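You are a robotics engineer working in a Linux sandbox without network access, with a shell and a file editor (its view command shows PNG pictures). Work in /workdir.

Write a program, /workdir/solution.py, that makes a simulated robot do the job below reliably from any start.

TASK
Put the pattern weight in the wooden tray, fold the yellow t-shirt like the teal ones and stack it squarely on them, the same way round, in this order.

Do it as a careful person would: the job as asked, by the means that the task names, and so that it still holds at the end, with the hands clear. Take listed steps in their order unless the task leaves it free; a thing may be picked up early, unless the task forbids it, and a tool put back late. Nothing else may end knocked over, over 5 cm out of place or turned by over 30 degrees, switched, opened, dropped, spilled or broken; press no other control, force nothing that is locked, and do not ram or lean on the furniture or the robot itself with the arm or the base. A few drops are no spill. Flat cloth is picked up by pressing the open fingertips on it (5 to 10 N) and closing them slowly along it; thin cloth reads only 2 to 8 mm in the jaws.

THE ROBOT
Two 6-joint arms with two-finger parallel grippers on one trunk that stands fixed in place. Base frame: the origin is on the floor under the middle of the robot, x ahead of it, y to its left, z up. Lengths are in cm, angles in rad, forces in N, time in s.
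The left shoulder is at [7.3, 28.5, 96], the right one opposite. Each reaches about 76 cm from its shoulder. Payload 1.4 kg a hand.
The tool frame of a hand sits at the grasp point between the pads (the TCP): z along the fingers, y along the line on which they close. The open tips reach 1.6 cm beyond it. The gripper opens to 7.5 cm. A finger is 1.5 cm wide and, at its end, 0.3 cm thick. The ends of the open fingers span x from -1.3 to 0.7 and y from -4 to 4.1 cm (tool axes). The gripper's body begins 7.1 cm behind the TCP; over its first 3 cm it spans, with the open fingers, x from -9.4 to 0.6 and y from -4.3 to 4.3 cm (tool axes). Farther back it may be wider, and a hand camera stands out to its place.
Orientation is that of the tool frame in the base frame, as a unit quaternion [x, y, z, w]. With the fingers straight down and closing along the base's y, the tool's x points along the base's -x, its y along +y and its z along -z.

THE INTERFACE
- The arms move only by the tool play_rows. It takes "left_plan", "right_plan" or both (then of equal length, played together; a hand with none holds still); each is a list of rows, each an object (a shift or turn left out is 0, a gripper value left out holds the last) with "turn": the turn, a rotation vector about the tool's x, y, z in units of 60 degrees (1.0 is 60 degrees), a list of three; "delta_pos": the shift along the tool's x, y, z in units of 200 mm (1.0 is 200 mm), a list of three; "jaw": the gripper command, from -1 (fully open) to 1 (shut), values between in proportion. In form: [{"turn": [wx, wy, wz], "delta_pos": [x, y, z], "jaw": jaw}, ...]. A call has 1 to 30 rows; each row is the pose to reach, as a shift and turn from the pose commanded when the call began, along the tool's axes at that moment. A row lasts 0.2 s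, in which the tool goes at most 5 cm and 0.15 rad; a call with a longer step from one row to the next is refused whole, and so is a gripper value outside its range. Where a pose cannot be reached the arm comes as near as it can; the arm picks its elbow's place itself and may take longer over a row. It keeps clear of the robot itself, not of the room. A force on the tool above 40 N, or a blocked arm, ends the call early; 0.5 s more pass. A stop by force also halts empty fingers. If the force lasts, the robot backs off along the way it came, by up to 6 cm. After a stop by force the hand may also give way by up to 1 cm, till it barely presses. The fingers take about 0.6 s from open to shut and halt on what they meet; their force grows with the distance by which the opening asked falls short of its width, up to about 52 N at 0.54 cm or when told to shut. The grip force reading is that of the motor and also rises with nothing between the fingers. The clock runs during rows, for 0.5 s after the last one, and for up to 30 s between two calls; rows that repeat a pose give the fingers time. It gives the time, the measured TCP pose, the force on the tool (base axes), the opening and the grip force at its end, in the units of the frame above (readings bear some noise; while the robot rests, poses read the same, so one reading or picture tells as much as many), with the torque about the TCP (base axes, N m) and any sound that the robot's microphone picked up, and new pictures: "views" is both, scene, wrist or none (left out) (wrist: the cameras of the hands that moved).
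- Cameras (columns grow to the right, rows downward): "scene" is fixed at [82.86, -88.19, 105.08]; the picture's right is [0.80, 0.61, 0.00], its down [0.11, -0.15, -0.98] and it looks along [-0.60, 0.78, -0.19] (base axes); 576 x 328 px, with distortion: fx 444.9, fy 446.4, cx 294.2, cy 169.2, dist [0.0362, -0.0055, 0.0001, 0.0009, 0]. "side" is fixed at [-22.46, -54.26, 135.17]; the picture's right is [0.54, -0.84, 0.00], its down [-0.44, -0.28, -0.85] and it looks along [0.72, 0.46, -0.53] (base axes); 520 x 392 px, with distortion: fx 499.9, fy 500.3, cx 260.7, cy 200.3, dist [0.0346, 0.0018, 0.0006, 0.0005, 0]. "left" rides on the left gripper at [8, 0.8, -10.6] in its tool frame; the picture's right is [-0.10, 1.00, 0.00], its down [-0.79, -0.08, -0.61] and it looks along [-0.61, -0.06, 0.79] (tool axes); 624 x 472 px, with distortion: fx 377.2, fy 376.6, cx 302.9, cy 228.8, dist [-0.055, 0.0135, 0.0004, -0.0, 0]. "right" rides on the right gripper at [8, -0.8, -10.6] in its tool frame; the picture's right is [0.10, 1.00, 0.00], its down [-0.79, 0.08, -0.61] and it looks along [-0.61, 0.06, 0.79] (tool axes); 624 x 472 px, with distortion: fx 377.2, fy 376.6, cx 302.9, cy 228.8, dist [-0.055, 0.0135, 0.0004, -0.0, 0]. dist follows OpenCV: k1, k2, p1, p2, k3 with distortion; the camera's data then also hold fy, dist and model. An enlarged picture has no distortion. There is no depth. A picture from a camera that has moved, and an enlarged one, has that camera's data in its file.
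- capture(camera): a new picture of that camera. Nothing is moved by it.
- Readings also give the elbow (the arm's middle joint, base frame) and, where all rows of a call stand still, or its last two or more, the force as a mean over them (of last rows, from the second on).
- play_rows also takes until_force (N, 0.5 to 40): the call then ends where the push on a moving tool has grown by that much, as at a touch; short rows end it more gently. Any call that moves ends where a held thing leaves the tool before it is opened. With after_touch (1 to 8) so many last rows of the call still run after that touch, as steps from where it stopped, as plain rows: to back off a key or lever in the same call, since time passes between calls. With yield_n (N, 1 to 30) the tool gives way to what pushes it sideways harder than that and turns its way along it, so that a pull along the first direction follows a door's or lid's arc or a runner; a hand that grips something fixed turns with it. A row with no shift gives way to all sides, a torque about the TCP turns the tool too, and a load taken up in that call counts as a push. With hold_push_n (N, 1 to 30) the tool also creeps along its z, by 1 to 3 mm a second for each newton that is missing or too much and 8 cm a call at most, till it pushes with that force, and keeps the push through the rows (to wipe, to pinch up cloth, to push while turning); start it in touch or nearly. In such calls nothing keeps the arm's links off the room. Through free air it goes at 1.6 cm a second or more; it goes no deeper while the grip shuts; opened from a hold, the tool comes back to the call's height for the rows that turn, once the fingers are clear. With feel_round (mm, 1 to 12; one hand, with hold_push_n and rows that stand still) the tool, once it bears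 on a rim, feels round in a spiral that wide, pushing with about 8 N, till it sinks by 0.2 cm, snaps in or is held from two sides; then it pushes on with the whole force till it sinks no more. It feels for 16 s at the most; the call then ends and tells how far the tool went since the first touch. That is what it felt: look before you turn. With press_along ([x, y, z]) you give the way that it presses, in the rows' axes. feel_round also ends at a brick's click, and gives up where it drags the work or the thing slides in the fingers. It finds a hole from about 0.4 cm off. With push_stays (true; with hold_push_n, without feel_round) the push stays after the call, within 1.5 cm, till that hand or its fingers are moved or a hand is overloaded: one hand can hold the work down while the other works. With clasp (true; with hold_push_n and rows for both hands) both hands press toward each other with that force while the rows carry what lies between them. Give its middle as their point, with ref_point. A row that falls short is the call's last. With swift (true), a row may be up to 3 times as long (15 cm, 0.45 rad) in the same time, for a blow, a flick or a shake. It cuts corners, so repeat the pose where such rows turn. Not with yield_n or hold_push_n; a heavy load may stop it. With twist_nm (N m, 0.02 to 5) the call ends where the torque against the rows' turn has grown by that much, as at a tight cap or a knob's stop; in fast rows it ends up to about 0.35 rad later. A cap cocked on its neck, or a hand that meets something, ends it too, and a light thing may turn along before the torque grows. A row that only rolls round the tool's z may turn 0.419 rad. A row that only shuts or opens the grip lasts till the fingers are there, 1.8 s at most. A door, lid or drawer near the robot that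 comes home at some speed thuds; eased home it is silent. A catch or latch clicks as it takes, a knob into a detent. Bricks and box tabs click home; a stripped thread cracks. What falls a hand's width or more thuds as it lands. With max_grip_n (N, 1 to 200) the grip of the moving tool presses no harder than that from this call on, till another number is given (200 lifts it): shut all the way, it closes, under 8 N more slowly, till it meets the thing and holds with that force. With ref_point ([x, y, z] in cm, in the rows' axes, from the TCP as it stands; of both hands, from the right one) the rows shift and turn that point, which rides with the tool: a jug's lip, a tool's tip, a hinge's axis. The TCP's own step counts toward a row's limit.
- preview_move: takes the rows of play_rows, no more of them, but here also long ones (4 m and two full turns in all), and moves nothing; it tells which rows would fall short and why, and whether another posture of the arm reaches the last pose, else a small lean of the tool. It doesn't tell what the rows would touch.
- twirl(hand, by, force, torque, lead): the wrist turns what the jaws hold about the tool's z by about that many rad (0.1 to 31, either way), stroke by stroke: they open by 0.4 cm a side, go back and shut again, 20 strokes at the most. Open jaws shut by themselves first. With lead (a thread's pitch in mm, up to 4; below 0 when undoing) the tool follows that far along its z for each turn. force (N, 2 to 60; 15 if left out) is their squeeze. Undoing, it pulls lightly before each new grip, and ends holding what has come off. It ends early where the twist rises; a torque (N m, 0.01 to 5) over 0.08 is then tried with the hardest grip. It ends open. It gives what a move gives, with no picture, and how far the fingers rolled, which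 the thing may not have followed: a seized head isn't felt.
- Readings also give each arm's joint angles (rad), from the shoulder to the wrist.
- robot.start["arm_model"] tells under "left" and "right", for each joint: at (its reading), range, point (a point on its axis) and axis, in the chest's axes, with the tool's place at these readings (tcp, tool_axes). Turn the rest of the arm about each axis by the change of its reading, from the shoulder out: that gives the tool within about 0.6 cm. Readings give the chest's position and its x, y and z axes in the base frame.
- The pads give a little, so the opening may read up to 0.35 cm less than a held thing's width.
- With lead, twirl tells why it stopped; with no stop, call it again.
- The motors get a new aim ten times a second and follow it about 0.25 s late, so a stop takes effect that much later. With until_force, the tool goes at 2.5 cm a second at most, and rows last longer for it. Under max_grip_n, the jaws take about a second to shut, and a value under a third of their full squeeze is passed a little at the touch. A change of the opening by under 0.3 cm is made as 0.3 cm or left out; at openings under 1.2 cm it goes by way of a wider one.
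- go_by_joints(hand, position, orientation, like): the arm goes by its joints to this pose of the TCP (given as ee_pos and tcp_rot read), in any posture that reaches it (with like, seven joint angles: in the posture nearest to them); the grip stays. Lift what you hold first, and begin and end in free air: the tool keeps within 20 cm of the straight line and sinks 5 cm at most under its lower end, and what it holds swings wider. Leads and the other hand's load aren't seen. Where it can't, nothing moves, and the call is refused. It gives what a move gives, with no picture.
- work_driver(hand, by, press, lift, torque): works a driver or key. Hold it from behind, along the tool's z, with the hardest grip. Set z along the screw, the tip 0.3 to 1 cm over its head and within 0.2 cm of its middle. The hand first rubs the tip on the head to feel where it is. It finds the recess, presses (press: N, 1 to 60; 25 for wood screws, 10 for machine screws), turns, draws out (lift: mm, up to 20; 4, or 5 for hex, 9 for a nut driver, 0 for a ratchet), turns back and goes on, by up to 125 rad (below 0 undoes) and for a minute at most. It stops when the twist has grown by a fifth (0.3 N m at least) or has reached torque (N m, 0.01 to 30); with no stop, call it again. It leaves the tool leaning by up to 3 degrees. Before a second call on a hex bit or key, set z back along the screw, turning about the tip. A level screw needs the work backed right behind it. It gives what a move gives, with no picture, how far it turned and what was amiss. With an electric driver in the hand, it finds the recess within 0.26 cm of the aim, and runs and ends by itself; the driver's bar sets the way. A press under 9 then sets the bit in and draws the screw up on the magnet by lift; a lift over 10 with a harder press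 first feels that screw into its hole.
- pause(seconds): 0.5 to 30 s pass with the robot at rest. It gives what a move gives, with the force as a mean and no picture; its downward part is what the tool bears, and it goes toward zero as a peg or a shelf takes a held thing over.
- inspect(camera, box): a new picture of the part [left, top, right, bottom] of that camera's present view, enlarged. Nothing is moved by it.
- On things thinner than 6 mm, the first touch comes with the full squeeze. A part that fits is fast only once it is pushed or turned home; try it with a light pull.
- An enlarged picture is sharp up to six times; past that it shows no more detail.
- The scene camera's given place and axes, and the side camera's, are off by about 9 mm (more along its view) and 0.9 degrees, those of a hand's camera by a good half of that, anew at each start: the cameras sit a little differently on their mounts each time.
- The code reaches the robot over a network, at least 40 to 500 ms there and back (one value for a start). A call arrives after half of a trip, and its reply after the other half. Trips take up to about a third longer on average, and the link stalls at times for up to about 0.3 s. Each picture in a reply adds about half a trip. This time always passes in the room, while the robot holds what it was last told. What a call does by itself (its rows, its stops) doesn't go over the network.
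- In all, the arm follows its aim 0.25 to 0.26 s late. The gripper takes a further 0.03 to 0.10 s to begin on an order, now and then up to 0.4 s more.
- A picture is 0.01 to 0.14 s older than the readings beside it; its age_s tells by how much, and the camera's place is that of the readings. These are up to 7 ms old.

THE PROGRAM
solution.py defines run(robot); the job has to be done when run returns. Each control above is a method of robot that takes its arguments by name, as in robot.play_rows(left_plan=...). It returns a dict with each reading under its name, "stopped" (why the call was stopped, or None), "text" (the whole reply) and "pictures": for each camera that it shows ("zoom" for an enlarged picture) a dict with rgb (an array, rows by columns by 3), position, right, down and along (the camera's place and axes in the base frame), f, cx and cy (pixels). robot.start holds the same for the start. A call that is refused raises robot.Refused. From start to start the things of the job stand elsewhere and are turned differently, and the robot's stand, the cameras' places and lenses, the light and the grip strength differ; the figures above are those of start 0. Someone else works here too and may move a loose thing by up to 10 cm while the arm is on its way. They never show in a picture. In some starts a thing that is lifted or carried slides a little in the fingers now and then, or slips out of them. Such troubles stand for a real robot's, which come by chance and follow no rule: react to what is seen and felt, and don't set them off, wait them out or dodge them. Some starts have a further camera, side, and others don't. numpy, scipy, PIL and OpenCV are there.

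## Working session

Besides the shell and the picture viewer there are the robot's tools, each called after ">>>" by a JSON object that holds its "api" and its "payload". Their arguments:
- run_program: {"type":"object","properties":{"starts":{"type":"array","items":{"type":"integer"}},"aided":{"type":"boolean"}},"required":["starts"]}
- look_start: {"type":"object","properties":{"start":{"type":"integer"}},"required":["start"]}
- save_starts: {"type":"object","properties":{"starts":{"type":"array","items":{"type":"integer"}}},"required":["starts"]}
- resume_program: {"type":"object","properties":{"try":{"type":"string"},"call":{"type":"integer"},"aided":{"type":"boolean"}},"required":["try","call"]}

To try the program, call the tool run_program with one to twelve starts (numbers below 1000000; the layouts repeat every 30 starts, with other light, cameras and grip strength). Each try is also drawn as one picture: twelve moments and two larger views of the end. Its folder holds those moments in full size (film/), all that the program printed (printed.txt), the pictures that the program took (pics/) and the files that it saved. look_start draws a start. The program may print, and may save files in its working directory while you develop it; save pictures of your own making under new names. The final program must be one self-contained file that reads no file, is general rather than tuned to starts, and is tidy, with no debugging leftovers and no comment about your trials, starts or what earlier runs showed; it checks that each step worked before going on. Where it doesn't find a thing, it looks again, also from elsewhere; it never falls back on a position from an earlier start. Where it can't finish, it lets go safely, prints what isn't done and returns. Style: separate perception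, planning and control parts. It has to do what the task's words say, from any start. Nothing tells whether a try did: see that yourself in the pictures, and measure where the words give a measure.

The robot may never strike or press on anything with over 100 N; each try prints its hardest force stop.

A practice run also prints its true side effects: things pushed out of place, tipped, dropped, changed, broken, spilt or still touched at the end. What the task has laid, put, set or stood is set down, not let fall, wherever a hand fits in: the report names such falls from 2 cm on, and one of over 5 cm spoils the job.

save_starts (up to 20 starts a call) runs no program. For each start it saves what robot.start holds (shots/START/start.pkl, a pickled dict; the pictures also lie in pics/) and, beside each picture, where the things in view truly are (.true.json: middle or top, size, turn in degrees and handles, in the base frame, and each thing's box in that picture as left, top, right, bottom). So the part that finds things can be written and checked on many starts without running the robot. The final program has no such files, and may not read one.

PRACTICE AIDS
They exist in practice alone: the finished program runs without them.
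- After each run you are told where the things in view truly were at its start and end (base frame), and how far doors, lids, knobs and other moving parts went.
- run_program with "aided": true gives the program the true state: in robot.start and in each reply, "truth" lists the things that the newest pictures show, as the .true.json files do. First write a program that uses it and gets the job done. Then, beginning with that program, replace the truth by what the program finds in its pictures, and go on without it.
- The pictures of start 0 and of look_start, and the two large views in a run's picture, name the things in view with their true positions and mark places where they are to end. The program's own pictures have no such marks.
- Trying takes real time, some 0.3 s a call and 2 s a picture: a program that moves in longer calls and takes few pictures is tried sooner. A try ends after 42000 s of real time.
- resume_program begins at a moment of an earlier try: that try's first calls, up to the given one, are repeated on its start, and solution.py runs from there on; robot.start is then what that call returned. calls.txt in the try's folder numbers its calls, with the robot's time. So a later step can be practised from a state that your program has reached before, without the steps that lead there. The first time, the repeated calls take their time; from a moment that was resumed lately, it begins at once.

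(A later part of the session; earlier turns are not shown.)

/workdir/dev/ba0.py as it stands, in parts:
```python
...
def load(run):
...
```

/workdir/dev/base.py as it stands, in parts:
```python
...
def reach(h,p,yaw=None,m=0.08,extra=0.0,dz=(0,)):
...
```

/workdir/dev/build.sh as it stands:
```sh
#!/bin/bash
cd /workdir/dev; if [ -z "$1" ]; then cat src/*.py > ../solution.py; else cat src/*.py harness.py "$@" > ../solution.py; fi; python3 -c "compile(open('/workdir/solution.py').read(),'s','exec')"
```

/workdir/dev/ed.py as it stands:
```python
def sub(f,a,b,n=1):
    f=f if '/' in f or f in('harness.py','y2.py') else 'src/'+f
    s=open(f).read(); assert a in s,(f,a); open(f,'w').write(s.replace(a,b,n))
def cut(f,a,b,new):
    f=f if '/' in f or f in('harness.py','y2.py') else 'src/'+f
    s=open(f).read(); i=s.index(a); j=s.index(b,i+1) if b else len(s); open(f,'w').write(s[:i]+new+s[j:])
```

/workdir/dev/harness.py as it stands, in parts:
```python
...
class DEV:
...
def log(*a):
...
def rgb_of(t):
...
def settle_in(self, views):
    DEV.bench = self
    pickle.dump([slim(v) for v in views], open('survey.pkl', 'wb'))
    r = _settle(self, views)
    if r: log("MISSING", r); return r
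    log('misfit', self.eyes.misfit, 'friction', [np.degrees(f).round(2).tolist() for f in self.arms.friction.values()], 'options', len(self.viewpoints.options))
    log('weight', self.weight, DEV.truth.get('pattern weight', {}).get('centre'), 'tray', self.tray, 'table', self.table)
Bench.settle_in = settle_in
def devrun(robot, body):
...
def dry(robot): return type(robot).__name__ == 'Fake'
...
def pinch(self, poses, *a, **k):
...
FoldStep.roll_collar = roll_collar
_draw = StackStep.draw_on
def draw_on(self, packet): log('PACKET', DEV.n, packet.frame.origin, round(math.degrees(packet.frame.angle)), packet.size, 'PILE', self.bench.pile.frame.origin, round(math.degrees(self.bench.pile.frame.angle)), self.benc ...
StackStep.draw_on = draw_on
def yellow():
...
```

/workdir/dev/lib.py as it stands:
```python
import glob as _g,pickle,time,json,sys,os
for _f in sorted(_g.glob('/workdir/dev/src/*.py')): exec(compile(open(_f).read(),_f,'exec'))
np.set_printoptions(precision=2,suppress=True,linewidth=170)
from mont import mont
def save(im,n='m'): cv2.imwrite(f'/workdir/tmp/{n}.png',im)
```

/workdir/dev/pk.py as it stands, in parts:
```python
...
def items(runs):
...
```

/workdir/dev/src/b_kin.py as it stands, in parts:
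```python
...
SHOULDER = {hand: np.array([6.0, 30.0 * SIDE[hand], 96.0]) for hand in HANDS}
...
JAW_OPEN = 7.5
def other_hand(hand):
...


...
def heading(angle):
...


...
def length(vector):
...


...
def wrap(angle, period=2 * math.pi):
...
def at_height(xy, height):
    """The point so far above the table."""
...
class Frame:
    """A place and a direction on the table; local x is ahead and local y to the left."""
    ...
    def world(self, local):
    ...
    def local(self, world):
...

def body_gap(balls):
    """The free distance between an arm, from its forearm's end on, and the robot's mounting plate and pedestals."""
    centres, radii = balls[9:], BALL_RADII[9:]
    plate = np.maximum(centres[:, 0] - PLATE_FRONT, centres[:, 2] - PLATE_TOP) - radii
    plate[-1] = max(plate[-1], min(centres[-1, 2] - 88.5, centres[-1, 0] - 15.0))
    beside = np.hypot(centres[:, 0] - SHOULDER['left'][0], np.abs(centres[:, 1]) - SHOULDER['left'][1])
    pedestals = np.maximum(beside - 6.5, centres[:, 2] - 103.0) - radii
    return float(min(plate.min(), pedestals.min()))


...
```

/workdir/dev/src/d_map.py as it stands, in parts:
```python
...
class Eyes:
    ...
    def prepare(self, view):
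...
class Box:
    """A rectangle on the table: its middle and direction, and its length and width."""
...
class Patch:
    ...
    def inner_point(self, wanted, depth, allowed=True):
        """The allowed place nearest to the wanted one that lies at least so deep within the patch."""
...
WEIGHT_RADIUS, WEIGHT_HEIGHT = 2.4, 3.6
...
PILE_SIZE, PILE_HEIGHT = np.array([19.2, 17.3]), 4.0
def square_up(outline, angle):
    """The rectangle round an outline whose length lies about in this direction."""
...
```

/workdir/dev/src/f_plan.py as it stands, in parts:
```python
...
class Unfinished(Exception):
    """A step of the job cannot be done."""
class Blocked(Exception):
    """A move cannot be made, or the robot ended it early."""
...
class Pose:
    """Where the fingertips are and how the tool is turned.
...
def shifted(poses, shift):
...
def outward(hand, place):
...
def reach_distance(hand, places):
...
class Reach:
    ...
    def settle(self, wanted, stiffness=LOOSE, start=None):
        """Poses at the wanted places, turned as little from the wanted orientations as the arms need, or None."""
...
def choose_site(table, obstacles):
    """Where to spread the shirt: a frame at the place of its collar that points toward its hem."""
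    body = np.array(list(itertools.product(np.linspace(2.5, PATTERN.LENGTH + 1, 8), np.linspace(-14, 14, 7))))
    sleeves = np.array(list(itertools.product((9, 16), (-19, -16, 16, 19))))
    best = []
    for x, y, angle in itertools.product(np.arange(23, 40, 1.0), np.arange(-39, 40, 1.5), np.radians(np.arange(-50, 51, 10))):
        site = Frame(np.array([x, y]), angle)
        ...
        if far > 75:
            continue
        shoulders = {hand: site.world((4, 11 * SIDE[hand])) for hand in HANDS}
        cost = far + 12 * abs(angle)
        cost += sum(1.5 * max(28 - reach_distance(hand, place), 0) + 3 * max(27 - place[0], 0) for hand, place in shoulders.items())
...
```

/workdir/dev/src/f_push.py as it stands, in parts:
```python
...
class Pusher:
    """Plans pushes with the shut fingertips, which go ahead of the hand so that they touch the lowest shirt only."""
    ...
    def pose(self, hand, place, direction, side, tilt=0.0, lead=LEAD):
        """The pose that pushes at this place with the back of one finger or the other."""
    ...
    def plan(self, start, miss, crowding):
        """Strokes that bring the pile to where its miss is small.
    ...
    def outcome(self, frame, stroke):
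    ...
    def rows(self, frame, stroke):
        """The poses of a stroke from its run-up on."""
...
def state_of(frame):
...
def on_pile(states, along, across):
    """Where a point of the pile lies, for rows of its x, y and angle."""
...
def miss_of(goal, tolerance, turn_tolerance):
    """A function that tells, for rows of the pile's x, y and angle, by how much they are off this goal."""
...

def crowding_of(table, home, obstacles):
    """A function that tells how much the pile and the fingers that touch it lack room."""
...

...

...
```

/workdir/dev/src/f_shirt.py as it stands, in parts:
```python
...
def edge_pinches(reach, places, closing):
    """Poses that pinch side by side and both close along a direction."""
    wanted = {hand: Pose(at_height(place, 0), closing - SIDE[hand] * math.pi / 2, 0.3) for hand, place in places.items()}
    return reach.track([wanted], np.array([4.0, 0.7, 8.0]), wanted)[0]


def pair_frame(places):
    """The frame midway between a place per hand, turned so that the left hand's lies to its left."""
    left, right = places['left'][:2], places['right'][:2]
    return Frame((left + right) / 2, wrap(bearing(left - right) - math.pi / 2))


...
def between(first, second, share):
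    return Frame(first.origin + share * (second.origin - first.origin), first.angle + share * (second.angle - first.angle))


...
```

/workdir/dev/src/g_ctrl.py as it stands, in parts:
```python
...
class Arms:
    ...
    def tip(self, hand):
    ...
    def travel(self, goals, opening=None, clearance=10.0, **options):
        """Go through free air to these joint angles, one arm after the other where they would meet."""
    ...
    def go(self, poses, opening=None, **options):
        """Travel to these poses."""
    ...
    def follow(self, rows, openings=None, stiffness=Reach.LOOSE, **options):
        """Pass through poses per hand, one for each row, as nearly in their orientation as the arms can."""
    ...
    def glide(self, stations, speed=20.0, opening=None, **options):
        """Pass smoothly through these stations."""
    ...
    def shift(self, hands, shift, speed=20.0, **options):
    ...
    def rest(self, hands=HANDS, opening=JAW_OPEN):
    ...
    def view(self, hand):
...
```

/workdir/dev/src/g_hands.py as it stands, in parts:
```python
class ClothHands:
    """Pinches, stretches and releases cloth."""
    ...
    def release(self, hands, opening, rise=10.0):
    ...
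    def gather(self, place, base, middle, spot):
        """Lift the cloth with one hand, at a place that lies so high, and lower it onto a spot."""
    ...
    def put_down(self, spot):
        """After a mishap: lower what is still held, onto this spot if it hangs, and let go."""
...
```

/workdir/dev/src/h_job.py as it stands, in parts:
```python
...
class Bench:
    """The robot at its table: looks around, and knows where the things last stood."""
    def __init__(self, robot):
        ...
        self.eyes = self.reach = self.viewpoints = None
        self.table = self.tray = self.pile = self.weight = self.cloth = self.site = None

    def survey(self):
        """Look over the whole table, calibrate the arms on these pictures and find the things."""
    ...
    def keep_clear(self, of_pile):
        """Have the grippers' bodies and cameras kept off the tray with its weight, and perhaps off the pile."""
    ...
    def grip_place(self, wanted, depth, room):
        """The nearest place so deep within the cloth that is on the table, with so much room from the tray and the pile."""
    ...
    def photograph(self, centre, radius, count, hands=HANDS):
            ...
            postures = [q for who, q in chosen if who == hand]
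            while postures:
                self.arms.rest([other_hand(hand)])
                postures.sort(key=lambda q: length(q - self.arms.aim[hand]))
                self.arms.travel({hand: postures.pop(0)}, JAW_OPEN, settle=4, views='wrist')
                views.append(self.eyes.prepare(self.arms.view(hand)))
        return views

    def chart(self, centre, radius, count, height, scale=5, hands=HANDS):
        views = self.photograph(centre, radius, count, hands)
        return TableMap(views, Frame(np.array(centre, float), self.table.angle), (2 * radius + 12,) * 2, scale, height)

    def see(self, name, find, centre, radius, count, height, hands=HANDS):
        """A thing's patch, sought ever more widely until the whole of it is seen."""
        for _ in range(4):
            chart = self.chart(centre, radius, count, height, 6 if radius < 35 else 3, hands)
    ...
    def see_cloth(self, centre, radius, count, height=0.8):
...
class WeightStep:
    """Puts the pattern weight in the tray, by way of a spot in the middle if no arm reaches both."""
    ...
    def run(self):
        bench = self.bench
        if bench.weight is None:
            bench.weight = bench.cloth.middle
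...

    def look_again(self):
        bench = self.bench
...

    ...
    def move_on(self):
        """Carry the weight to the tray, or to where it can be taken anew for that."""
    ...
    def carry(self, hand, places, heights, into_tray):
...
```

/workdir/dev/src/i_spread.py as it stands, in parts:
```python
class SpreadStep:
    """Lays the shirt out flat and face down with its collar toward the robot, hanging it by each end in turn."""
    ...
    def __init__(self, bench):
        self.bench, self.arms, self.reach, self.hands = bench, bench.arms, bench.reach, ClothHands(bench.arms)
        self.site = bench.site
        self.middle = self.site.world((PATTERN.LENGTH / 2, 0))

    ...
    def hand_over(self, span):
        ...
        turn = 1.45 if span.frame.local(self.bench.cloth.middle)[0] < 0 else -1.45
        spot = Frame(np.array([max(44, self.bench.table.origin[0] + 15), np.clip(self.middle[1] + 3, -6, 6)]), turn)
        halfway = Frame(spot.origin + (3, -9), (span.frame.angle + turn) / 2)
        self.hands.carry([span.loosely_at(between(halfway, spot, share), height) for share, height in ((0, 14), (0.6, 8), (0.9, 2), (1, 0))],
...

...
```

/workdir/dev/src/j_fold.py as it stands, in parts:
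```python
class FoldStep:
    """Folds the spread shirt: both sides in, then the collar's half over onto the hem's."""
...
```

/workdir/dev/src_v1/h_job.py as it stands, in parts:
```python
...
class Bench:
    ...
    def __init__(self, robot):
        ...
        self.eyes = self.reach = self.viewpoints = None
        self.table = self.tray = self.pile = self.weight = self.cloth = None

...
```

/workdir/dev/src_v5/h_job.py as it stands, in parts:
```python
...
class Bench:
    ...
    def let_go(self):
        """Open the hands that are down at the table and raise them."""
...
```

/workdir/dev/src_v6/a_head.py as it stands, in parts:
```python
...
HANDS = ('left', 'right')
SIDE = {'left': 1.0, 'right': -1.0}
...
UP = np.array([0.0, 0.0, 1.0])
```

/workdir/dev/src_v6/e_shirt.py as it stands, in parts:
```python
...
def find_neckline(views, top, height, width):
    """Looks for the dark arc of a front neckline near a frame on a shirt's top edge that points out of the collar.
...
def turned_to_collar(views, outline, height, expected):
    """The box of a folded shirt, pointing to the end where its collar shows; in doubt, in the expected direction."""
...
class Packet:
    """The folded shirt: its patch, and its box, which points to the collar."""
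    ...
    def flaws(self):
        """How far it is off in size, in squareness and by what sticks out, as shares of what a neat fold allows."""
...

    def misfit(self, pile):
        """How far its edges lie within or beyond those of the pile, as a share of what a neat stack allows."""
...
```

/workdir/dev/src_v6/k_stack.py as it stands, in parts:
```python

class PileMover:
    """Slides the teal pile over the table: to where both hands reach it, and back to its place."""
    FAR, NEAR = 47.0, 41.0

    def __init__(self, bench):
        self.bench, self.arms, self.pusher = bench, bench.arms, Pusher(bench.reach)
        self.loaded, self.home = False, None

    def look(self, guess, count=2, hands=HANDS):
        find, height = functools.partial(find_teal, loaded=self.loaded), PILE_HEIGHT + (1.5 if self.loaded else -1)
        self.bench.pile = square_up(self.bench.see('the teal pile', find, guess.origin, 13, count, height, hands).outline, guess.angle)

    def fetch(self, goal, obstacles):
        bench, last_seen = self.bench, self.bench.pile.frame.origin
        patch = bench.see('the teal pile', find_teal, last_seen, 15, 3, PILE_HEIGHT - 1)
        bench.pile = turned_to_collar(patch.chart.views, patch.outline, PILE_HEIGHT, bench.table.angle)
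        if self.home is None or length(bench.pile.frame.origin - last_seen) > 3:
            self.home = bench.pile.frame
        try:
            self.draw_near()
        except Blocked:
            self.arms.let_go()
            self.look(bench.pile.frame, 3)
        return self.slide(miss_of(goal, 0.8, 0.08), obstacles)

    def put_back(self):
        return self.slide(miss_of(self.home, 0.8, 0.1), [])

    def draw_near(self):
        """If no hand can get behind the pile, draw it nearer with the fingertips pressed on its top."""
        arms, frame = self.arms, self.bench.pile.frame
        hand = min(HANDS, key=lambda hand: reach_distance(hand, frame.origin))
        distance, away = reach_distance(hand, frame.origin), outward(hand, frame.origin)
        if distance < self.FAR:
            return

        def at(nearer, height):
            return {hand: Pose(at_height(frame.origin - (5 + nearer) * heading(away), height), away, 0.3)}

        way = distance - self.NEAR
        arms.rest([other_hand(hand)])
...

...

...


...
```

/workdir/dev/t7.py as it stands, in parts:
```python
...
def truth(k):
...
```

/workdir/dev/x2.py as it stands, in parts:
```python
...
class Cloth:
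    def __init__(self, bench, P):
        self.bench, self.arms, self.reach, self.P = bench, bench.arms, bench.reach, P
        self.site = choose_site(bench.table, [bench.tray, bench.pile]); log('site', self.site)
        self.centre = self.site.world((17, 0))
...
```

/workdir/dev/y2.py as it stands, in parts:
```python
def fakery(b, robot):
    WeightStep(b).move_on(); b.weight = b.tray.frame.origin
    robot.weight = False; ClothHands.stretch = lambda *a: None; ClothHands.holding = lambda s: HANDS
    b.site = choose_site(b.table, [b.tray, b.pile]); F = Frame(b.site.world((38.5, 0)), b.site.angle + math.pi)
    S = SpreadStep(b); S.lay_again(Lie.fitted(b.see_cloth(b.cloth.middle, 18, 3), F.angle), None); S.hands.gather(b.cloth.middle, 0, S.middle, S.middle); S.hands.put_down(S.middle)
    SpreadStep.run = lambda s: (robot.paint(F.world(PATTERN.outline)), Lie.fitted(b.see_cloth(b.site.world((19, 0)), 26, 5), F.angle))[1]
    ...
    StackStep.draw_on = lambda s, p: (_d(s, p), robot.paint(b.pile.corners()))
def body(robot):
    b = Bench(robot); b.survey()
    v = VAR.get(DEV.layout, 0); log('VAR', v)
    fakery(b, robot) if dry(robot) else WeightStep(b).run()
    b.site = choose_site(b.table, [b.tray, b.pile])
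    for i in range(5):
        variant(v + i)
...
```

```bash
cd /workdir/dev; python3 - <<'E'
from ed import *
sub('f_push.py','''def crowding_of(''','''def miss_of_reach(angle):
    """The same for the places where both hands can lay a shirt on the pile that they took up in this direction."""
    def miss(states):
        facing = np.mean([np.arctan2(states[..., 1] - place[1], states[..., 0] - place[0]) for place in SHOULDER.values()], axis=0)
        found = [15 * (np.abs(wrap(states[..., 2] - middle)) - most) for middle, most in ((angle, 1.25), (facing, 0.55))]
        for hand in HANDS:
            near, far = (on_pile(states, along, 6.5 * SIDE[hand]) for along in (-8.5, 13.0))
            found += [27 - near[..., 0], reach_distance(hand, far) - 66]
        return np.maximum(found, 0).sum(0)

    return miss


def crowding_of(''')
open('src/f_push.py','a').write('''

def plan_draw(frame, crowding, nearest):
    """The hand that can draw the pile nearest to its shoulder, and by how far."""
    options = []
    for hand in HANDS:
        distance = reach_distance(hand, frame.origin)
        ways = np.arange(0, distance - nearest, 0.5)
        states = state_of(frame) - ways[:, None] * np.append(heading(outward(hand, frame.origin)), 0)
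        lack = np.maximum.accumulate(crowding(states, states[:, :2]))
        way = ways[lack < lack[0] + 0.5][-1]
        options.append((distance - way + 100 * max(distance - 74, 0), hand, way))
    return min(options)[1:]
''')
cut('f_shirt.py','''    wanted = {hand: Pose(at_height(place, 0), closing - SIDE''','''

def pair_frame''','''    for turned in (None, *HANDS):
        wanted = {}
        for hand, place in places.items():
            yaw = closing + SIDE[hand] * math.pi / (2 if hand == turned else -2)
            wanted[hand] = Pose(at_height(place, 0), outward(hand, place) + wrap(yaw - outward(hand, place)), -0.2 if hand == turned else 0.3)
        poses = reach.settle(wanted, np.array([4.0, 0.7, 8.0]))
        if poses and max(abs(poses[hand].yaw - wanted[hand].yaw) for hand in HANDS) < 0.6:
            return poses
    raise Blocked('the edge of the cloth is out of reach')
''')
open('src/k_stack.py','w').write('''

class PileMover:
    """Slides the teal pile over the table: to where both hands reach it, and back to its place."""
    FAR, NEAR, PRESS_INSET = 47.0, 41.0, 5.0

    def __init__(self, bench):
        self.bench, self.arms, self.pusher = bench, bench.arms, Pusher(bench.reach)
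        self.loaded, self.home = False, None

    def look(self, guess, count=2, hands=HANDS):
        find, height = functools.partial(find_teal, loaded=self.loaded), PILE_HEIGHT + (1.5 if self.loaded else -1)
        self.bench.pile = square_up(self.bench.see('the teal pile', find, guess.origin, 13, count, height, hands).outline, guess.angle)

    def fetch(self, packet):
        """Bring the pile to where the shirt in this box can be laid on it."""
        bench, last_seen = self.bench, self.bench.pile.frame.origin
        patch = bench.see('the teal pile', find_teal, last_seen, 15, 3, PILE_HEIGHT - 1)
        bench.pile = turned_to_collar(patch.chart.views, patch.outline, PILE_HEIGHT, (self.home or bench.table).angle)
        if self.home is None or length(bench.pile.frame.origin - last_seen) > 3:
            self.home = bench.pile.frame
        crowding = crowding_of(bench.table, self.home, [bench.tray, Box(packet.frame, packet.size + 4)])
        bench.keep_clear(False)
        try:
            self.draw_near(crowding)
        except Blocked:
            self.arms.let_go()
            self.look(bench.pile.frame, 3)
        self.slide(miss_of_reach(packet.frame.angle), crowding)
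        self.look(bench.pile.frame, 3)

    def put_back(self):
        bench = self.bench
        bench.keep_clear(False)
        self.slide(miss_of(self.home, 0.8, 0.1), crowding_of(bench.table, self.home, [bench.tray]))

    def is_home(self):
        frame = self.bench.pile.frame
        return self.home is None or (length(frame.origin - self.home.origin) < 4.5 and abs(wrap(frame.angle - self.home.angle)) < 0.45)

    def draw_near(self, crowding):
        """If no hand can get behind the pile, draw it nearer with the fingertips pressed on its top."""
        arms, frame = self.arms, self.bench.pile.frame
        if min(reach_distance(hand, frame.origin) for hand in HANDS) < self.FAR:
            return
        hand, way = plan_draw(frame, crowding, self.NEAR)
        away = outward(hand, frame.origin)

        def at(nearer, height):
            return {hand: Pose(at_height(frame.origin - (self.PRESS_INSET + nearer) * heading(away), height), away, 0.3)}

        arms.rest([other_hand(hand)])
        arms.go(at(0, 12), 6.5, settle=1)
        arms.glide([at(0, PILE_HEIGHT + 1.5)], 12)
        arms.glide([at(0, 0)], 4, settle=1)
        arms.glide([at(way, 0), at(way - 1, 2), at(way - 2, PILE_HEIGHT + 1)], 8)
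        arms.shift([hand], 7 * UP)
        self.look(Frame(frame.origin - (way - 2) * heading(away), frame.angle), 2, [hand])

    def slide(self, miss, crowding):
        """Push the pile, looking after each push, until it misses its goal by little."""
        for _ in range(18):
            frame = self.bench.pile.frame
            strokes = self.pusher.plan(frame, miss, crowding) if miss(state_of(frame)) > 0.6 else []
            if not strokes:
                return
            try:
                self.push(strokes[0].hand, self.pusher.rows(frame, strokes[0]))
            except Blocked:
                self.arms.let_go()
            self.look(self.pusher.outcome(frame, strokes[0]), 2, [strokes[0].hand])

    def push(self, hand, rows):
        arms, back = self.arms, rows[-3][hand].tip - rows[-1][hand].tip
        arms.rest([other_hand(hand)])
        arms.go(shifted(rows[0], 10 * UP), 0.0, settle=1)
        arms.glide(rows[:1], 14)
        arms.follow(rows[1:], settle=1)
        arms.glide([shifted(rows[-1], back), shifted(rows[-1], back + 10 * UP)], 15)


class StackStep:
    """Has the pile slid within reach of both hands, lays the folded shirt on it and has it slid back."""
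    GRIP_APART, GRIP_INSET, SPRING = 12.6, 1.3, 0.6
    RISE, DESCENT = ((0, 3), (0, 10), (2, 18), (3, 24.5)), ((21, 24.5), (20, 20), (13, 14.5), (6, 12))

    def __init__(self, bench):
        self.bench, self.reach, self.hands = bench, bench.reach, ClothHands(bench.arms)
        self.mover = PileMover(bench)

    def run(self, packet, allowed):
        """Gives how badly the shirt has come to lie; if worse than allowed, it is taken off the pile again."""
        bench, frame = self.bench, packet.box.frame
        self.mover.fetch(packet.box)
        bench.keep_clear(True)
        try:
            self.lay_on(Packet(bench.see_cloth(frame.origin, 13, 3, 1.5), frame.angle).box)
        except Blocked:
            self.hands.put_down(frame.origin)
        self.mover.loaded = self.flaw() < allowed
        if not self.mover.loaded:
            self.take_off(frame.origin)
        self.mover.put_back()
        return self.flaw() if self.mover.loaded else math.inf

    def flaw(self):
        pile = self.bench.pile.frame
        packet = Packet(self.bench.see_cloth(pile.origin, 13, 3, PILE_HEIGHT + 1.5), pile.angle)
        return max(*packet.flaws(), packet.collar_flaw(), packet.misfit(pile))

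    def take_off(self, spot):
        """Lift the shirt off the pile and onto this spot."""
        bench = self.bench
        for _ in range(4):
            if bench.pile.distance(bench.cloth.outline).min() > 0 and bench.pile.distance(bench.cloth.middle) > 0:
                return
            place = bench.cloth.inner_point(bench.pile.frame.origin, 2.5)
            try:
                self.hands.gather(place, PILE_HEIGHT * (bench.pile.distance(place) < 2.0), bench.cloth.middle, spot)
            except Blocked:
                self.hands.put_down(spot)
            bench.see_cloth(spot, 20, 3)

    def lay_on(self, packet):
        """Lift the folded shirt by its fold, carry it beyond the pile and lower it there while drawing it over the top."""
        bench, frame, pile = self.bench, packet.frame, self.bench.pile.frame
        places = {hand: bench.grip_place(frame.world((-packet.size[0] / 2, SIDE[hand] * self.GRIP_APART / 2)), self.GRIP_INSET, 3.0)
                  for hand in HANDS}
        inward = {hand: place + heading(frame.angle) for hand, place in places.items()}
        poses = self.hands.pinch(edge_pinches(self.reach, places, frame.angle), 4.0, inward, 9.0)

        def over(base, along, height):
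            return {hand: Pose(at_height(base.world(frame.local(pose.tip[:2]) + (along, 0)), height),
                               pose.yaw + wrap(base.angle - frame.angle), pose.tilt, pose.lean) for hand, pose in poses.items()}

        halfway = over(between(frame, pile, 0.5), *np.mean([self.RISE[-1], self.DESCENT[0]], axis=0))
        self.hands.carry([over(frame, *station) for station in self.RISE] + [halfway, over(pile, *self.DESCENT[0])], 13, settle=2)
        descent = [*self.DESCENT[1:], (self.SPRING + 1.5, PILE_HEIGHT + 4), (self.SPRING, PILE_HEIGHT + 0.8)]
        self.hands.carry([over(pile, *station) for station in descent], 10, settle=1)
        self.hands.release(HANDS, 2.5)
''')
sub('f_shirt.py','first.angle + share * (second.angle - first.angle))','first.angle + share * wrap(second.angle - first.angle))')
sub('e_shirt.py','''    def misfit(self, pile):''','''    def collar_flaw(self):
        """How faintly the collar shows, or how far off the middle, as a share of what a neat fold allows."""
        chart, frame = self.patch.chart, self.box.frame
        top = Frame(frame.world((self.box.size[0] / 2 - 0.3, 0)), frame.angle)
        darkness, neck = find_neckline(chart.views, top, chart.height + 0.5, 0.5)
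        return max(1.9 - darkness / 0.04, abs(frame.local(neck.origin)[1]) / 2.4)

    def misfit(self, pile):''')
open('src/z_run.py','w').write('''

class Job:
    """Takes the steps in their order, and knows which are still to do."""
    ALLOWED_FLAWS = (0.85, 0.9, 0.95, 1.0, 1.15, 3.0)

    def __init__(self, robot):
        self.bench = Bench(robot)
        self.to_do = {'weight': 'putting the pattern weight in the tray', 'fold': 'folding the yellow t-shirt neatly',
                      'stack': 'stacking it squarely on the teal ones'}

    def run(self):
        bench = self.bench
        bench.survey()
        weight = WeightStep(bench)
        weight.run()
        weight_task = self.to_do.pop('weight')
        self.fold_and_stack()
        if not weight.is_done():
            self.to_do['weight'] = weight_task
            weight.run()
            del self.to_do['weight']

    def fold_and_stack(self):
        """Fold the shirt anew until it lies neatly on the pile, letting a little more pass each time."""
        bench, stack = self.bench, StackStep(self.bench)
        for allowed in self.ALLOWED_FLAWS:
            packet = self.fold()
            if packet is None or packet.flaws().max() > allowed:
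                continue
            self.to_do['pile'] = 'putting the teal pile back in its place'
            flaw = stack.run(packet, allowed + 0.15)
            if stack.mover.is_home():
                del self.to_do['pile']
            if flaw < 1.2:
                del self.to_do['fold'], self.to_do['stack']
            if flaw < math.inf:
                return

    def fold(self):
        bench = self.bench
        bench.keep_clear(True)
        try:
            return FoldStep(bench).run(SpreadStep(bench).run())
        except Blocked:
            ClothHands(bench.arms).put_down(bench.cloth.middle)
            return None

    def withdraw(self):
        arms = self.bench.arms
        arms.let_go()
        arms.rest()


def run(robot):
    job = Job(robot)
    for part in (job.run, job.withdraw):
        try:
            part()
        except (Unfinished, Blocked, robot.Refused) as trouble:
            print(f'Stopped: {trouble}.')
    print(f'Not done: {"; ".join(job.to_do.values())}.' if job.to_do else 'Done.')
''')
sub('z_run.py',"        bench, stack = self.bench, StackStep(self.bench)\n","        stack = StackStep(self.bench)\n")
sub('i_spread.py',"self.site = bench.site","self.site = choose_site(bench.table, [bench.tray, bench.pile])")
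sub('i_spread.py',"""        spot = Frame(np.array([max(44, self.bench.table.origin[0] + 15), np.clip(self.middle[1] + 3, -6, 6)]), turn)
""","""        place = np.array([44, np.clip(self.middle[1] + 3, -6, 6)])
        spot = Frame(place + (max(15 - self.bench.table.local(place)[0], 0), 0), turn)
""")
sub('h_job.py',"self.cloth = self.site = None","self.cloth = None")
cut('h_job.py','''            while postures:''','''    def chart(''','''            while postures:
                postures.sort(key=lambda q: length(q - self.arms.aim[hand]))
                try:
                    self.arms.rest([other_hand(hand)])
                    self.arms.travel({hand: postures[0]}, JAW_OPEN, settle=4, views='wrist')
                    views.append(self.eyes.prepare(self.arms.view(hand)))
                except Blocked:
                    self.arms.let_go()
                del postures[0]
        if not views:
            raise Unfinished('the arms cannot move to look')
        return views

''')
cut('h_job.py','''        bench = self.bench
        if bench.weight is None:''','''    def look_again''','''        bench, self.reach.obstacles = self.bench, []
        if bench.weight is None:
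            bench.weight = bench.cloth.middle
            self.look_again()
        for _ in range(12):
            try:
                self.move_on()
            except Blocked:
                self.arms.let_go()
            if self.is_done():
                return
        raise Unfinished('the pattern weight would not go into the tray')

    def is_done(self):
        self.look_again()
        return self.bench.tray.distance(self.bench.weight) < -WEIGHT_RADIUS

''')
sub('harness.py','_draw = StackStep.draw_on','_draw = StackStep.lay_on')
sub('harness.py','StackStep.draw_on = draw_on','StackStep.lay_on = draw_on')
open('harness.py','a').write('''_cf = Packet.collar_flaw
def cf(self): r = _cf(self); log('COLLAR %.2f' % r); return r
Packet.collar_flaw = cf
_run = run
''')
s=open('y2.py').read();f=s[:s.index('def body')].replace('draw_on','lay_on').replace("b.site = choose_site(b.table, [b.tray, b.pile]); F","b.site = choose_site(b.table, [b.tray, b.pile]); b.keep_clear(True); F")
open('y7.py','w').write(f+'''def body(robot):
    if dry(robot):
        WeightStep.run = lambda s: fakery(s.bench, robot); WeightStep.is_done = lambda s: True; Packet.collar_flaw = lambda s: 0
    _run(robot)
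def run(robot): devrun(robot, body)
''')
E
grep -n "class Frame" -A8 src/b_kin.py; ./build.sh y7.py; for k in 0 4; do python3 fake.py $k; grep -E "BLOCK|PLAN|PINCH|PACKET|Trace|Error" ../tmp/fake/log.txt | sed 's/array//g;s/  */ /g' | cut -c1-170; done
```

```text
82:class Frame:
83-    """A place and a direction on the table; local x is ahead and local y to the left."""
84-    origin: np.ndarray
85-    angle: float
86-
87-    def world(self, local):
88-        return self.origin + np.asarray(local, float) @ rot_z(self.angle)[:2, :2].T
89-
90-    def local(self, world):
ut_down(S.middle)
                       ~~~~~~~~~~~^^^^^^^^^^^^^^^^^^^^^^^^^^^^^^^^^^^^^^^^^^^^^^^^^^^^^^^^^^^^^^^
TypeError: SpreadStep.lay_again() missing 1 required positional argument: 'skipped'

real 13
0 66.79999999999998
Traceback (most recent call last):
TypeError: SpreadStep.lay_again() missing 1 required positional argument: 'skipped'
es - start, axis=-1) + 6 * np.maximum(7 - self.room, 0)
                                                       ~~~~~~~~~~~~^~~~~~~
TypeError: unsupported operand type(s) for -: 'float' and 'NoneType'

real 13
4 35.4
Traceback (most recent call last):
TypeError: unsupported operand type(s) for -: 'float' and 'NoneType'
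```

```bash
cd /workdir/dev; python3 - <<'E'
from ed import *
sub('./y7.py','F.angle), None);','F.angle), None, 0);')
sub('./y7.py','    WeightStep(b).move_on();',"    if b.weight is None: log('NO WEIGHT'); b.weight = np.array(DEV.truth['pattern weight']['centre'][:2])\n    WeightStep(b).move_on();")
cut('z_run.py','''    ALLOWED_FLAWS =''','''    def fold(self)''','''    TASKS = {'weight': 'putting the pattern weight in the tray', 'shirt': 'folding the yellow t-shirt neatly and stacking it',
             'pile': 'putting the teal pile back in its place'}
    ALLOWED_FLAWS = (0.85, 0.9, 0.95, 1.0, 1.15, 3.0)

    def __init__(self, robot):
        self.bench, self.to_do = Bench(robot), {'weight', 'shirt'}

    def run(self):
        self.bench.survey()
        weight = WeightStep(self.bench)
        weight.run()
        self.to_do.remove('weight')
        self.fold_and_stack()
        self.to_do.add('weight')
        if not weight.is_done():
            weight.run()
        self.to_do.remove('weight')

    def fold_and_stack(self):
        """Fold the shirt anew until it lies neatly on the pile, letting a little more pass each time."""
        stack = StackStep(self.bench)
        for allowed in self.ALLOWED_FLAWS:
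            packet = self.fold()
            if packet is None or packet.flaws().max() > allowed:
                continue
            self.to_do.add('pile')
            flaw = stack.run(packet, allowed + 0.15)
            if stack.mover.is_home():
                self.to_do.remove('pile')
            if flaw < 1.2:
                self.to_do.remove('shirt')
            if flaw < math.inf:
                return

''')
sub('z_run.py','"; ".join(job.to_do.values())','"; ".join(words for task, words in job.TASKS.items() if task in job.to_do)')
cut('z_run.py','''    print(f'Not done''',None,'''    left = [words for task, words in job.TASKS.items() if task in job.to_do]
    print(f'Not done: {"; ".join(left)}.' if left else 'Done.')
''')
E
./build.sh y7.py; for k in 0 4 17; do python3 fake.py $k; grep -E "BLOCK|PLAN|PINCH|PACKET|Trace|Error|NO W" ../tmp/fake/log.txt | sed 's/array//g;s/  */ /g' | cut -c1-150; done
```

```text
Done.
real 27
0 454.1999999999999
PINCH {'r': (([ 59.2, -20.5]), ([20, 13, 0])), 'l': (([52.5, -2.1]), ([14, 21, 1]))}
PINCH {'r': (([44.4, -9.3]), ([42, 43, 0])), 'l': (([53.5, -6.8]), ([-55, 27, 2]))}
PINCH {'r': (([ 52.1, -11.8]), ([22, 3, 0]))}
PINCH {'r': (([ 42.9, -34.6]), ([10, 0, 0]))}
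PINCH {'l': (([36.1, 4.7]), ([10, 0, 0]))}
PINCH {'r': (([ 68.9, -21.6]), ([10, 34, 0]))}
PINCH {'l': (([ 32.2, -10.2]), ([-80, 26, 0])), 'r': (([ 34.2, -21.5]), ([100, 26, 0]))}
PLAN [ 43.3 -51.9] -27 miss 31.1 [('r', 1, 4.0, 10.0)] 3
PLAN [ 44.1 -42.2] 17 miss 19.6 [('r', 1, 1.3, 10.0)] 2
PLAN [ 40. -33.1] 31 miss 8.7 [('r', 1, -2.6, 10.0)] 1
PACKET 161 [ 58.5 -11.3] 10 [19.1 17. ] PILE [ 37.1 -23.7] 3 [21.2 19.3] t(55.7 -61.7 -26) 0(55.9 -61.5 -29)
PINCH {'l': (([49.2, -6.6]), ([-80, 23, 0])), 'r': (([ 51.8, -19.2]), ([100, 23, 0]))}
PLAN [ 37.1 -23.7] 3 miss 60.7 [('r', 3, 1.3, 10.0)] 5
PLAN [ 38.9 -33.5] 17 miss 50.5 [('r', 3, 0.0, 10.0)] 4
PLAN [ 41.8 -43. ] 17 miss 36.4 [('r', 3, -4.0, 8.0)] 3
PLAN [ 41.7 -50.9] -18 miss 16.6 [('r', 0, -1.3, 10.0)] 2
PLAN [ 50.7 -55.2] -33 miss 6.1 [('r', 0, 0.0, 6.0)] 1
Not done: folding the yellow t-shirt neatly and stacking it.
real 63
4 1005.0000000000003
NO WEIGHT
PINCH {'l': (([44.2, 36.6]), ([33, 4, 1])), 'r': (([24.8, 33.9]), ([100, 46, -1]))}
PINCH {'l': (([34.4, 31.4]), ([3, 0, 0]))}
PINCH {'l': (([31.1, 12.8]), ([-10, 0, 0]))}
PINCH {'l': (([38.1, 52.4]), ([-10, 0, 0]))}
PINCH {'l': (([59.4, 16.2]), ([-10, 15, 0]))}
PINCH {'l': (([29.2, 39.7]), ([-87, 19, 1])), 'r': (([26.8, 28.1]), ([81, 30, 0]))}
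BLOCKED [[61.0, 34.0, 78.0], [60.0, 22.0, 78.0]] is out of reach follow/track/binit
PINCH {'l': (([31.1, 12.8]), ([-10, 0, 0]))}
PINCH {'l': (([38.1, 52.4]), ([-10, 0, 0]))}
PINCH {'l': (([59.6, 16.2]), ([-10, 15, 0]))}
PINCH {'l': (([28.8, 39. ]), ([-97, 8, 0])), 'r': (([27.1, 28.1]), ([80, 46, 0]))}
BLOCKED [[62.0, 33.0, 78.0], [60.0, 22.0, 78.0]] is out of reach follow/track/binit
PINCH {'l': (([31.1, 12.8]), ([-10, 0, 0]))}
PINCH {'l': (([38.1, 52.4]), ([-10, 0, 0]))}
PINCH {'l': (([59.6, 16.2]), ([-10, 15, 0]))}
PINCH {'l': (([28.8, 39. ]), ([-97, 8, 0])), 'r': (([27.1, 28.1]), ([80, 46, 0]))}
BLOCKED [[62.0, 33.0, 78.0], [60.0, 22.0, 78.0]] is out of reach follow/track/binit
PINCH {'l': (([31.1, 12.8]), ([-10, 0, 0]))}
PINCH {'l': (([38.1, 52.4]), ([-10, 0, 0]))}
PINCH {'l': (([59.6, 16.2]), ([-10, 15, 0]))}
PINCH {'l': (([28.8, 39. ]), ([-97, 8, 0])), 'r': (([27.1, 28.1]), ([80, 46, 0]))}
BLOCKED [[62.0, 33.0, 78.0], [60.0, 22.0, 78.0]] is out of reach follow/track/binit
PINCH {'l': (([31.1, 12.8]), ([-10, 0, 0]))}
PINCH {'l': (([38.1, 52.4]), ([-10, 0, 0]))}
PINCH {'l': (([59.6, 16.2]), ([-10, 15, 0]))}
PINCH {'l': (([28.8, 39. ]), ([-97, 8, 0])), 'r': (([27.1, 28.1]), ([80, 46, 0]))}
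BLOCKED [[62.0, 33.0, 78.0], [60.0, 22.0, 78.0]] is out of reach follow/track/binit
PINCH {'l': (([31.1, 12.8]), ([-10, 0, 0]))}
PINCH {'l': (([38.1, 52.4]), ([-10, 0, 0]))}
PINCH {'l': (([59.6, 16.2]), ([-10, 15, 0]))}
PINCH {'l': (([28.8, 39. ]), ([-97, 8, 0])), 'r': (([27.1, 28.1]), ([80, 46, 0]))}
BLOCKED [[62.0, 33.0, 78.0], [60.0, 22.0, 78.0]] is out of reach follow/track/binit
Done.
real 58
17 438.2000000000003
PINCH {'r': (([ 45.3, -29.6]), ([-24, 0, 0])), 'l': (([ 53.4, -11.6]), ([-28, 33, 0]))}
PINCH {'r': (([ 41.2, -11.5]), ([45, 36, 0])), 'l': (([ 53.5, -11.4]), ([-62, 35, 1]))}
PINCH {'r': (([ 46.4, -18.1]), ([16, 0, 0]))}
PINCH {'r': (([ 51.4, -43.4]), ([40, 0, 0]))}
PINCH {'r': (([ 25.8, -12.7]), ([42, -4, 0]))}
PINCH {'r': (([ 67. , -19.5]), ([44, 34, 1]))}
PINCH {'l': (([ 29.8, -28.1]), ([-50, 46, -1])), 'r': (([ 37.1, -37. ]), ([108, 3, -3]))}
PLAN [ 25.8 -53.6] -6 miss 45.3 [('r', 1, 0.0, 10.0)] 7
PLAN [ 26.8 -43.6] -6 miss 32.2 [('r', 1, 0.0, 10.0)] 6
PLAN [ 27.8 -33.7] -6 miss 18.5 [('r', 1, 1.3, 6.0)] 5
PLAN [ 27.9 -27.7] 3 miss 15.9 [('l', 3, 1.3, 10.0)] 4
PLAN [ 29.7 -37.5] 17 miss 19.5 [('r', 3, -2.6, 8.0)] 3
PLAN [ 30.5 -45.4] -6 miss 27.7 [('r', 1, -2.6, 8.0)] 2
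PLAN [ 32.8 -37.8] -29 miss 18.6 [('r', 1, 2.6, 10.0)] 1
PLAN [ 35.3 -28.2] 0 miss 1.2 [] 0
PACKET 167 [ 53.4 -15.2] 40 [19.1 17.1] PILE [ 35.3 -28.2] 0 [21.2 19.3] t(27.6 -53.8 -6) 0(27.6 -53.7 -9)
PINCH {'l': (([ 43. , -15.4]), ([-50, 45, 0])), 'r': (([ 51.1, -25.2]), ([125, 2, 0]))}
PLAN [ 35.3 -28.2] 0 miss 31.5 [('r', 3, -4.0, 6.0)] 4
PLAN [ 33.9 -34. ] -26 miss 28.7 [('r', 3, 0.0, 10.0)] 2
PLAN [ 29.5 -43. ] -26 miss 15.9 [('r', 3, 1.3, 10.0)] 1
PLAN [ 26.2 -52.4] -12 miss 0.6 [] 0
```

```bash
cd /workdir/dev; cat >> harness.py <<'E'
_cs = choose_site
def choose_site(table, obs):
    s = _cs(table, obs); log('SITE', s.origin, round(math.degrees(s.angle)), 'table', table.origin, round(math.degrees(table.angle)), [(b.frame.origin, round(math.degrees(b.frame.angle)), b.size) for b in obs]); return s
E
python3 - <<'E'
from ed import *
sub('harness.py',"    if r: log(\"MISSING\", r); return r\n","    if r: log(\"MISSING\", r); return r\n    cv2.imwrite('survey.png', rgb_of(self.cloth.chart.tones))\n")
E
./build.sh y7.py; timeout 25 python3 fake.py 4; grep -E "SITE|^weight" ../tmp/fake/log.txt | head -2; cp ../tmp/fake/survey.png ../tmp/m.png; python3 -c "
from lib import *
save(np.hstack([cv2.imread('../tmp/m.png')[::-1,::-1], cv2.resize(cv2.imread('/workdir/shots/4/pics/000_scene.png'),(505,288))]))"
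```

```text
weight None [56.9, 30.9, 75.8] tray Box(frame=Frame(origin=array([16.8, 48.3]), angle=np.float64(0.7788292545607507)), size=array([14.4, 12.4])) table Frame(origin=array([16. , 15.5]), angle=np.float64(0.767944870877505))
SITE [25.  34.5] -10 table [16.  15.5] 44 [(array([16.8, 48.3]), 45, array([14.4, 12.4])), (array([66.,  2.]), 77, array([18.2, 17.9]))]
```

View /workdir/tmp/m.png

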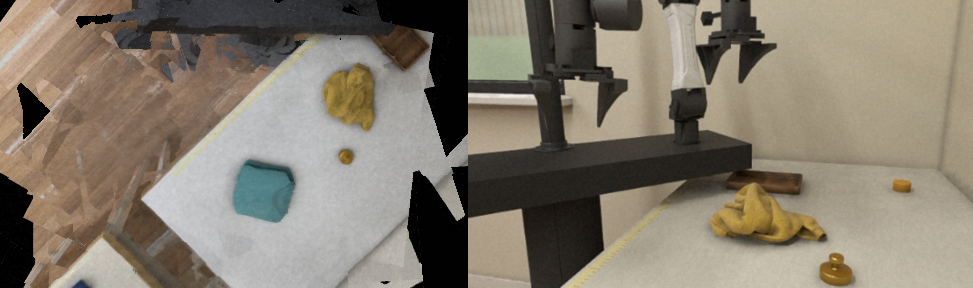

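```bash
cd /workdir/dev; python3 - <<'E'
from ed import *
sub('f_plan.py','cost = far + 12 * abs(angle)','cost = far + 5 * max(far - 68.5, 0) + 12 * abs(angle)')
E
./build.sh y7.py; for k in 4 23; do timeout 100 python3 fake.py $k; grep -E "SITE|BLOCK|PLAN|PINCH|PACKET|Trace|Error|NO W" ../tmp/fake/log.txt | sed 's/array//g;s/  */ /g' | cut -c1-150 | head -22; done
```

```text
NO WEIGHT
SITE [28. 39.] -30 table [16. 15.5] 44 [(([16.8, 48.3]), 45, ([14.4, 12.4])), (([66., 2.]), 77, ([18.2, 17.9]))]
SITE [28. 39.] -30 table [16. 15.5] 44 [(([16.8, 48.3]), 45, ([14.4, 12.4])), (([66., 2.]), 77, ([18.2, 17.9]))]
PINCH {'l': (([44.2, 36.6]), ([33, 4, 1])), 'r': (([24.8, 33.9]), ([100, 46, -1]))}
PINCH {'l': (([34.4, 31.4]), ([3, 0, 0]))}
SITE [28. 39.] -30 table [16. 15.5] 44 [(([16.8, 48.3]), 45, ([14.4, 12.4])), (([66., 2.]), 77, ([18.2, 17.9]))]
PINCH {'l': (([26.3, 16.6]), ([-32, -4, 0]))}
PINCH {'l': (([46.2, 51.2]), ([-30, 0, 0]))}
PINCH {'l': (([54., 10.]), ([-30, 8, 0]))}
PINCH {'l': (([33. , 41.8]), ([-95, 6, 2])), 'r': (([27.7, 32.3]), ([62, 45, 0]))}
PLAN [66.8 1.9] 78 miss 37.7 [('r', 0, -4.0, 6.0)] 1
PLAN [69.4 7.3] 52 miss 29.4 [] 0
PACKET 125 [53.1 24. ] -30 [19. 16.7] PILE [69.4 7.3] 52 [21.2 19.3] t(68.5 2.5 78) 0(68.1 2.9 75)
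PINCH {'l': (([49.2, 33.5]), ([-114, 2, 0])), 'r': (([42.9, 22.7]), ([60, 45, 0]))}
BLOCKED [[68.0, 22.0, 98.0], [73.0, 12.0, 98.0]] is out of reach follow/track/binit
PLAN [69.4 7.3] 52 miss 12.1 [('l', 3, 4.0, 4.5)] 1
PLAN [73.3 5.1] 72 miss 9.9 [] 0
SITE [27. 27.] -20 table [16. 15.5] 44 [(([16.8, 48.3]), 45, ([14.4, 12.4])), (([73.3, 5.1]), 72, ([21.2, 19.3]))]
PINCH {'l': (([26.3, 16.6]), ([-32, -4, 0]))}
PINCH {'l': (([46.2, 51.2]), ([-30, 0, 0]))}
PINCH {'l': (([54.1, 10.1]), ([-30, 8, 0]))}
PINCH {'l': (([33. , 41.8]), ([-95, 6, 2])), 'r': (([27.6, 32.3]), ([62, 45, 0]))}
Not done: folding the yellow t-shirt neatly and stacking it.
real 71
23 1642.0000000000014
SITE [31. 34.5] -40 table [17.2 16.3] 44 [(([18.1, 47.4]), 46, ([14.3, 12. ])), (([69.4, 1.4]), 46, ([18.6, 17.5]))]
SITE [31. 34.5] -40 table [17.2 16.3] 44 [(([18.1, 47.4]), 46, ([14.3, 12. ])), (([69.4, 1.4]), 46, ([18.6, 17.5]))]
PINCH {'l': (([46. , 30.4]), ([-25, 19, 0])), 'r': (([26.7, 30.7]), ([95, 39, 0]))}
PINCH {'l': (([35.6, 26.9]), ([-6, 0, 0]))}
SITE [31. 34.5] -40 table [17.2 16.3] 44 [(([18.1, 47.4]), 46, ([14.3, 12. ])), (([69.4, 1.4]), 46, ([18.6, 17.5]))]
PINCH {'l': (([25.7, 12.7]), ([-41, -3, 0]))}
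PINCH {'l': (([51.3, 43.6]), ([-40, 0, 0]))}
PINCH {'l': (([52.2, 1.7]), ([-40, 13, 0]))}
PINCH {'l': (([37.2, 37.1]), ([-107, 3, 3])), 'r': (([29.6, 28.1]), ([51, 45, 0]))}
PLAN [68.4 1.2] 47 miss 27.9 [] 0
PACKET 133 [53.2 15.7] -40 [19.1 17.3] PILE [68.4 1.2] 47 [21.2 19.3] t(70.8 1.3 47) 0(70.8 2.1 45)
PINCH {'l': (([50.8, 25.5]), ([-121, 7, 0])), 'r': (([43.2, 16.7]), ([50, 45, 0]))}
BLOCKED [[70.0, 15.0, 98.0], [77.0, 6.0, 98.0]] is out of reach follow/track/binit
SITE [33. 39.] -50 table [17.2 16.3] 44 [(([18.1, 47.4]), 46, ([14.3, 12. ])), (([68.4, 1.2]), 47, ([21.2, 19.3]))]
PINCH {'l': (([25.7, 12.7]), ([-41, -3, 0]))}
PINCH {'l': (([51.3, 43.6]), ([-40, 0, 0]))}
PINCH {'l': (([52. , 1.8]), ([-40, 13, 0]))}
PINCH {'l': (([37.2, 37.1]), ([-107, 3, 3])), 'r': (([29.6, 28.1]), ([51, 45, 0]))}
PLAN [68. 1.] 46 miss 27.1 [] 0
PACKET 228 [53.2 15.7] -40 [19.1 17.3] PILE [68. 1.] 46 [21.2 19.3] t(70.8 1.3 47) 0(70.8 2.1 45)
PINCH {'l': (([50.8, 25.5]), ([-121, 7, 0])), 'r': (([43.2, 16.7]), ([50, 45, 0]))}
BLOCKED [[70.0, 15.0, 98.0], [76.0, 5.0, 98.0]] is out of reach follow/track/binit
```

```bash
cd /workdir/runs; for d in 035_* 036_*; do [ -f $d/log.txt ] || continue; n=$(grep -n "draw_near" $d/log.txt | head -1 | cut -d: -f1); [ -z "$n" ] && continue; k=${d#*start}; echo -n "$d "; (cd ../dev; python3 -c "
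import pickle,glob
T=pickle.load(open(sorted(glob.glob('../runs/$d/ch01*.pkl'))[0],'rb'))['truth']
print(*['(%.1f %.1f %.0f)'%(*t['centre'][:2],t['yaw']+90) for n,t in sorted(T.items()) if 'teal' in n],end=' -> ')"); tail -n +$n $d/log.txt | grep -m1 "^PILE" | sed 's/.*\] t/t/' | tr '\n' ' '; tail -n +$n $d/log.txt | grep "draw_near/glide" | head -3 | tail -2 | sed 's/.*|r//; s/e\[[^]]*\]//; s/w6.*//; s/  */ /g' | tr '\n' ' '; echo; done
```

```text
035_start0 (55.7 -61.7 -26) (55.9 -61.5 -29) -> t(42.9 -53.4 -26) 0(43.2 -53.2 -29)  [ 51.6 -58.2 2.8] F[ 1 -1 12]   [ 38.4 -50.2 4.9] F[ 0 0 -3]  
035_start13 (54.1 -44.0 25) (54.2 -43.0 22) -> t(48.0 -42.3 24) 0(48.2 -41.2 21)  [ 49.3 -41.9 2.9] F[-3 1 17]   [ 42.6 -40. 4.5] F[ 0 0 -1]  
035_start25 (57.0 -53.0 -1) (57.6 -52.5 -3) -> t(46.2 -49.1 -9) 0(46.7 -48.7 -12)  [ 52.1 -50.1 2.7] F[-6 5 12]   [ 41. -45.3 4.9] F[ 1 0 -2]  
035_start5 (53.6 -52.8 28) (53.7 -52.1 26) -> t(45.1 -48.9 27) 0(45.2 -48.1 24)  [ 49.2 -50.8 2.9] F[-3 2 14]   [ 40.2 -46.5 4.7] F[ 0 0 -2]  
036_start1 (58.0 -58.0 -14) (58.4 -57.7 -17) -> t(44.1 -51.2 -19) 0(44.4 -51.0 -21)  [ 54.3 -54.2 2.6] F[ 1 1 12]   [ 40.2 -47.1 5. ] F[-1 1 -3]  
036_start22 (48.8 -56.2 39) (48.7 -56.0 36) -> t(43.1 -53.5 34) 0(48.0 -55.7 36)  [ 43.7 -53.6 2.8] F[-3 4 15]   [ 38.4 -50.2 4.8] F[ 0 0 -2]  
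036_start28 (47.8 -57.6 12) (48.2 -56.7 9) -> t(41.8 -53.7 12) 0(42.3 -52.8 9)  [ 44.1 -54.8 2.9] F[-4 2 14]   [ 37.8 -50.6 4.9] F[ 0 0 -2]  
036_start8 (55.9 -57.2 -6) (56.4 -56.7 -9) -> t(44.1 -51.7 -13) 0(44.6 -51.3 -15)  [ 51.7 -53.2 2.7] F[-1 1 12]   [ 39.9 -47.2 4.9] F[ 0 0 -2]  
```

```bash
cd /workdir/runs; grep -E "^PILE|^PLAN" 036_start22/log.txt | sed 's/  */ /g' | cut -c1-110 | head -14; grep "^PILE" 036_start22/log.txt | tail -1
```

```text
PILE [ 43. -54.6] 34 [21.3 20.2] t(43.1 -53.5 34) 0(48.0 -55.7 36)
PLAN [ 43. -54.6] 34 miss 48.1 [('r', 0, -4.0, 6.0)] 5
PILE [ 48.4 -52.1] 15 [19.8 20.8] t(49.7 -49.8 11) 0(50.9 -53.6 20)
PLAN [ 48.4 -52.1] 15 miss 41.1 [('r', 1, -4.0, 3.0)] 5
PILE [ 48.7 -47.6] -8 [18.8 21. ] t(51.1 -44.9 -11) 0(50.8 -49.4 -2)
PLAN [ 48.7 -47.6] -8 miss 41.2 [('r', 1, 2.6, 10.0)] 4
PILE [ 49.1 -35. ] 7 [18.6 20.7] t(50.9 -32.2 3) 0(51.6 -36.1 12)
PLAN [ 49.1 -35. ] 7 miss 29.8 [('r', 3, 4.0, 1.5)] 4
PILE [ 49.2 -36.7] 13 [18.4 18.4] t(51.1 -35.0 13) 0(51.6 -36.4 13)
PLAN [ 49.2 -36.7] 13 miss 29.0 [('r', 1, 4.0, 8.0)] 3
PILE [ 45. -27.2] 39 [18.7 18.1] t(46.4 -26.0 40) 0(47.3 -28.0 40)
PLAN [ 45. -27.2] 39 miss 20.3 [('r', 1, 1.3, 8.0)] 3
PILE [ 40. -20.4] 47 [18.8 18.2] t(41.0 -19.5 48) 0(41.9 -21.1 48)
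PLAN [ 40. -20.4] 47 miss 12.1 [('r', 1, -2.6, 8.0)] 1
PILE [ 47. -55.] 32 [17.9 19. ] t(48.6 -55.0 39) 0(49.0 -56.0 40)
```

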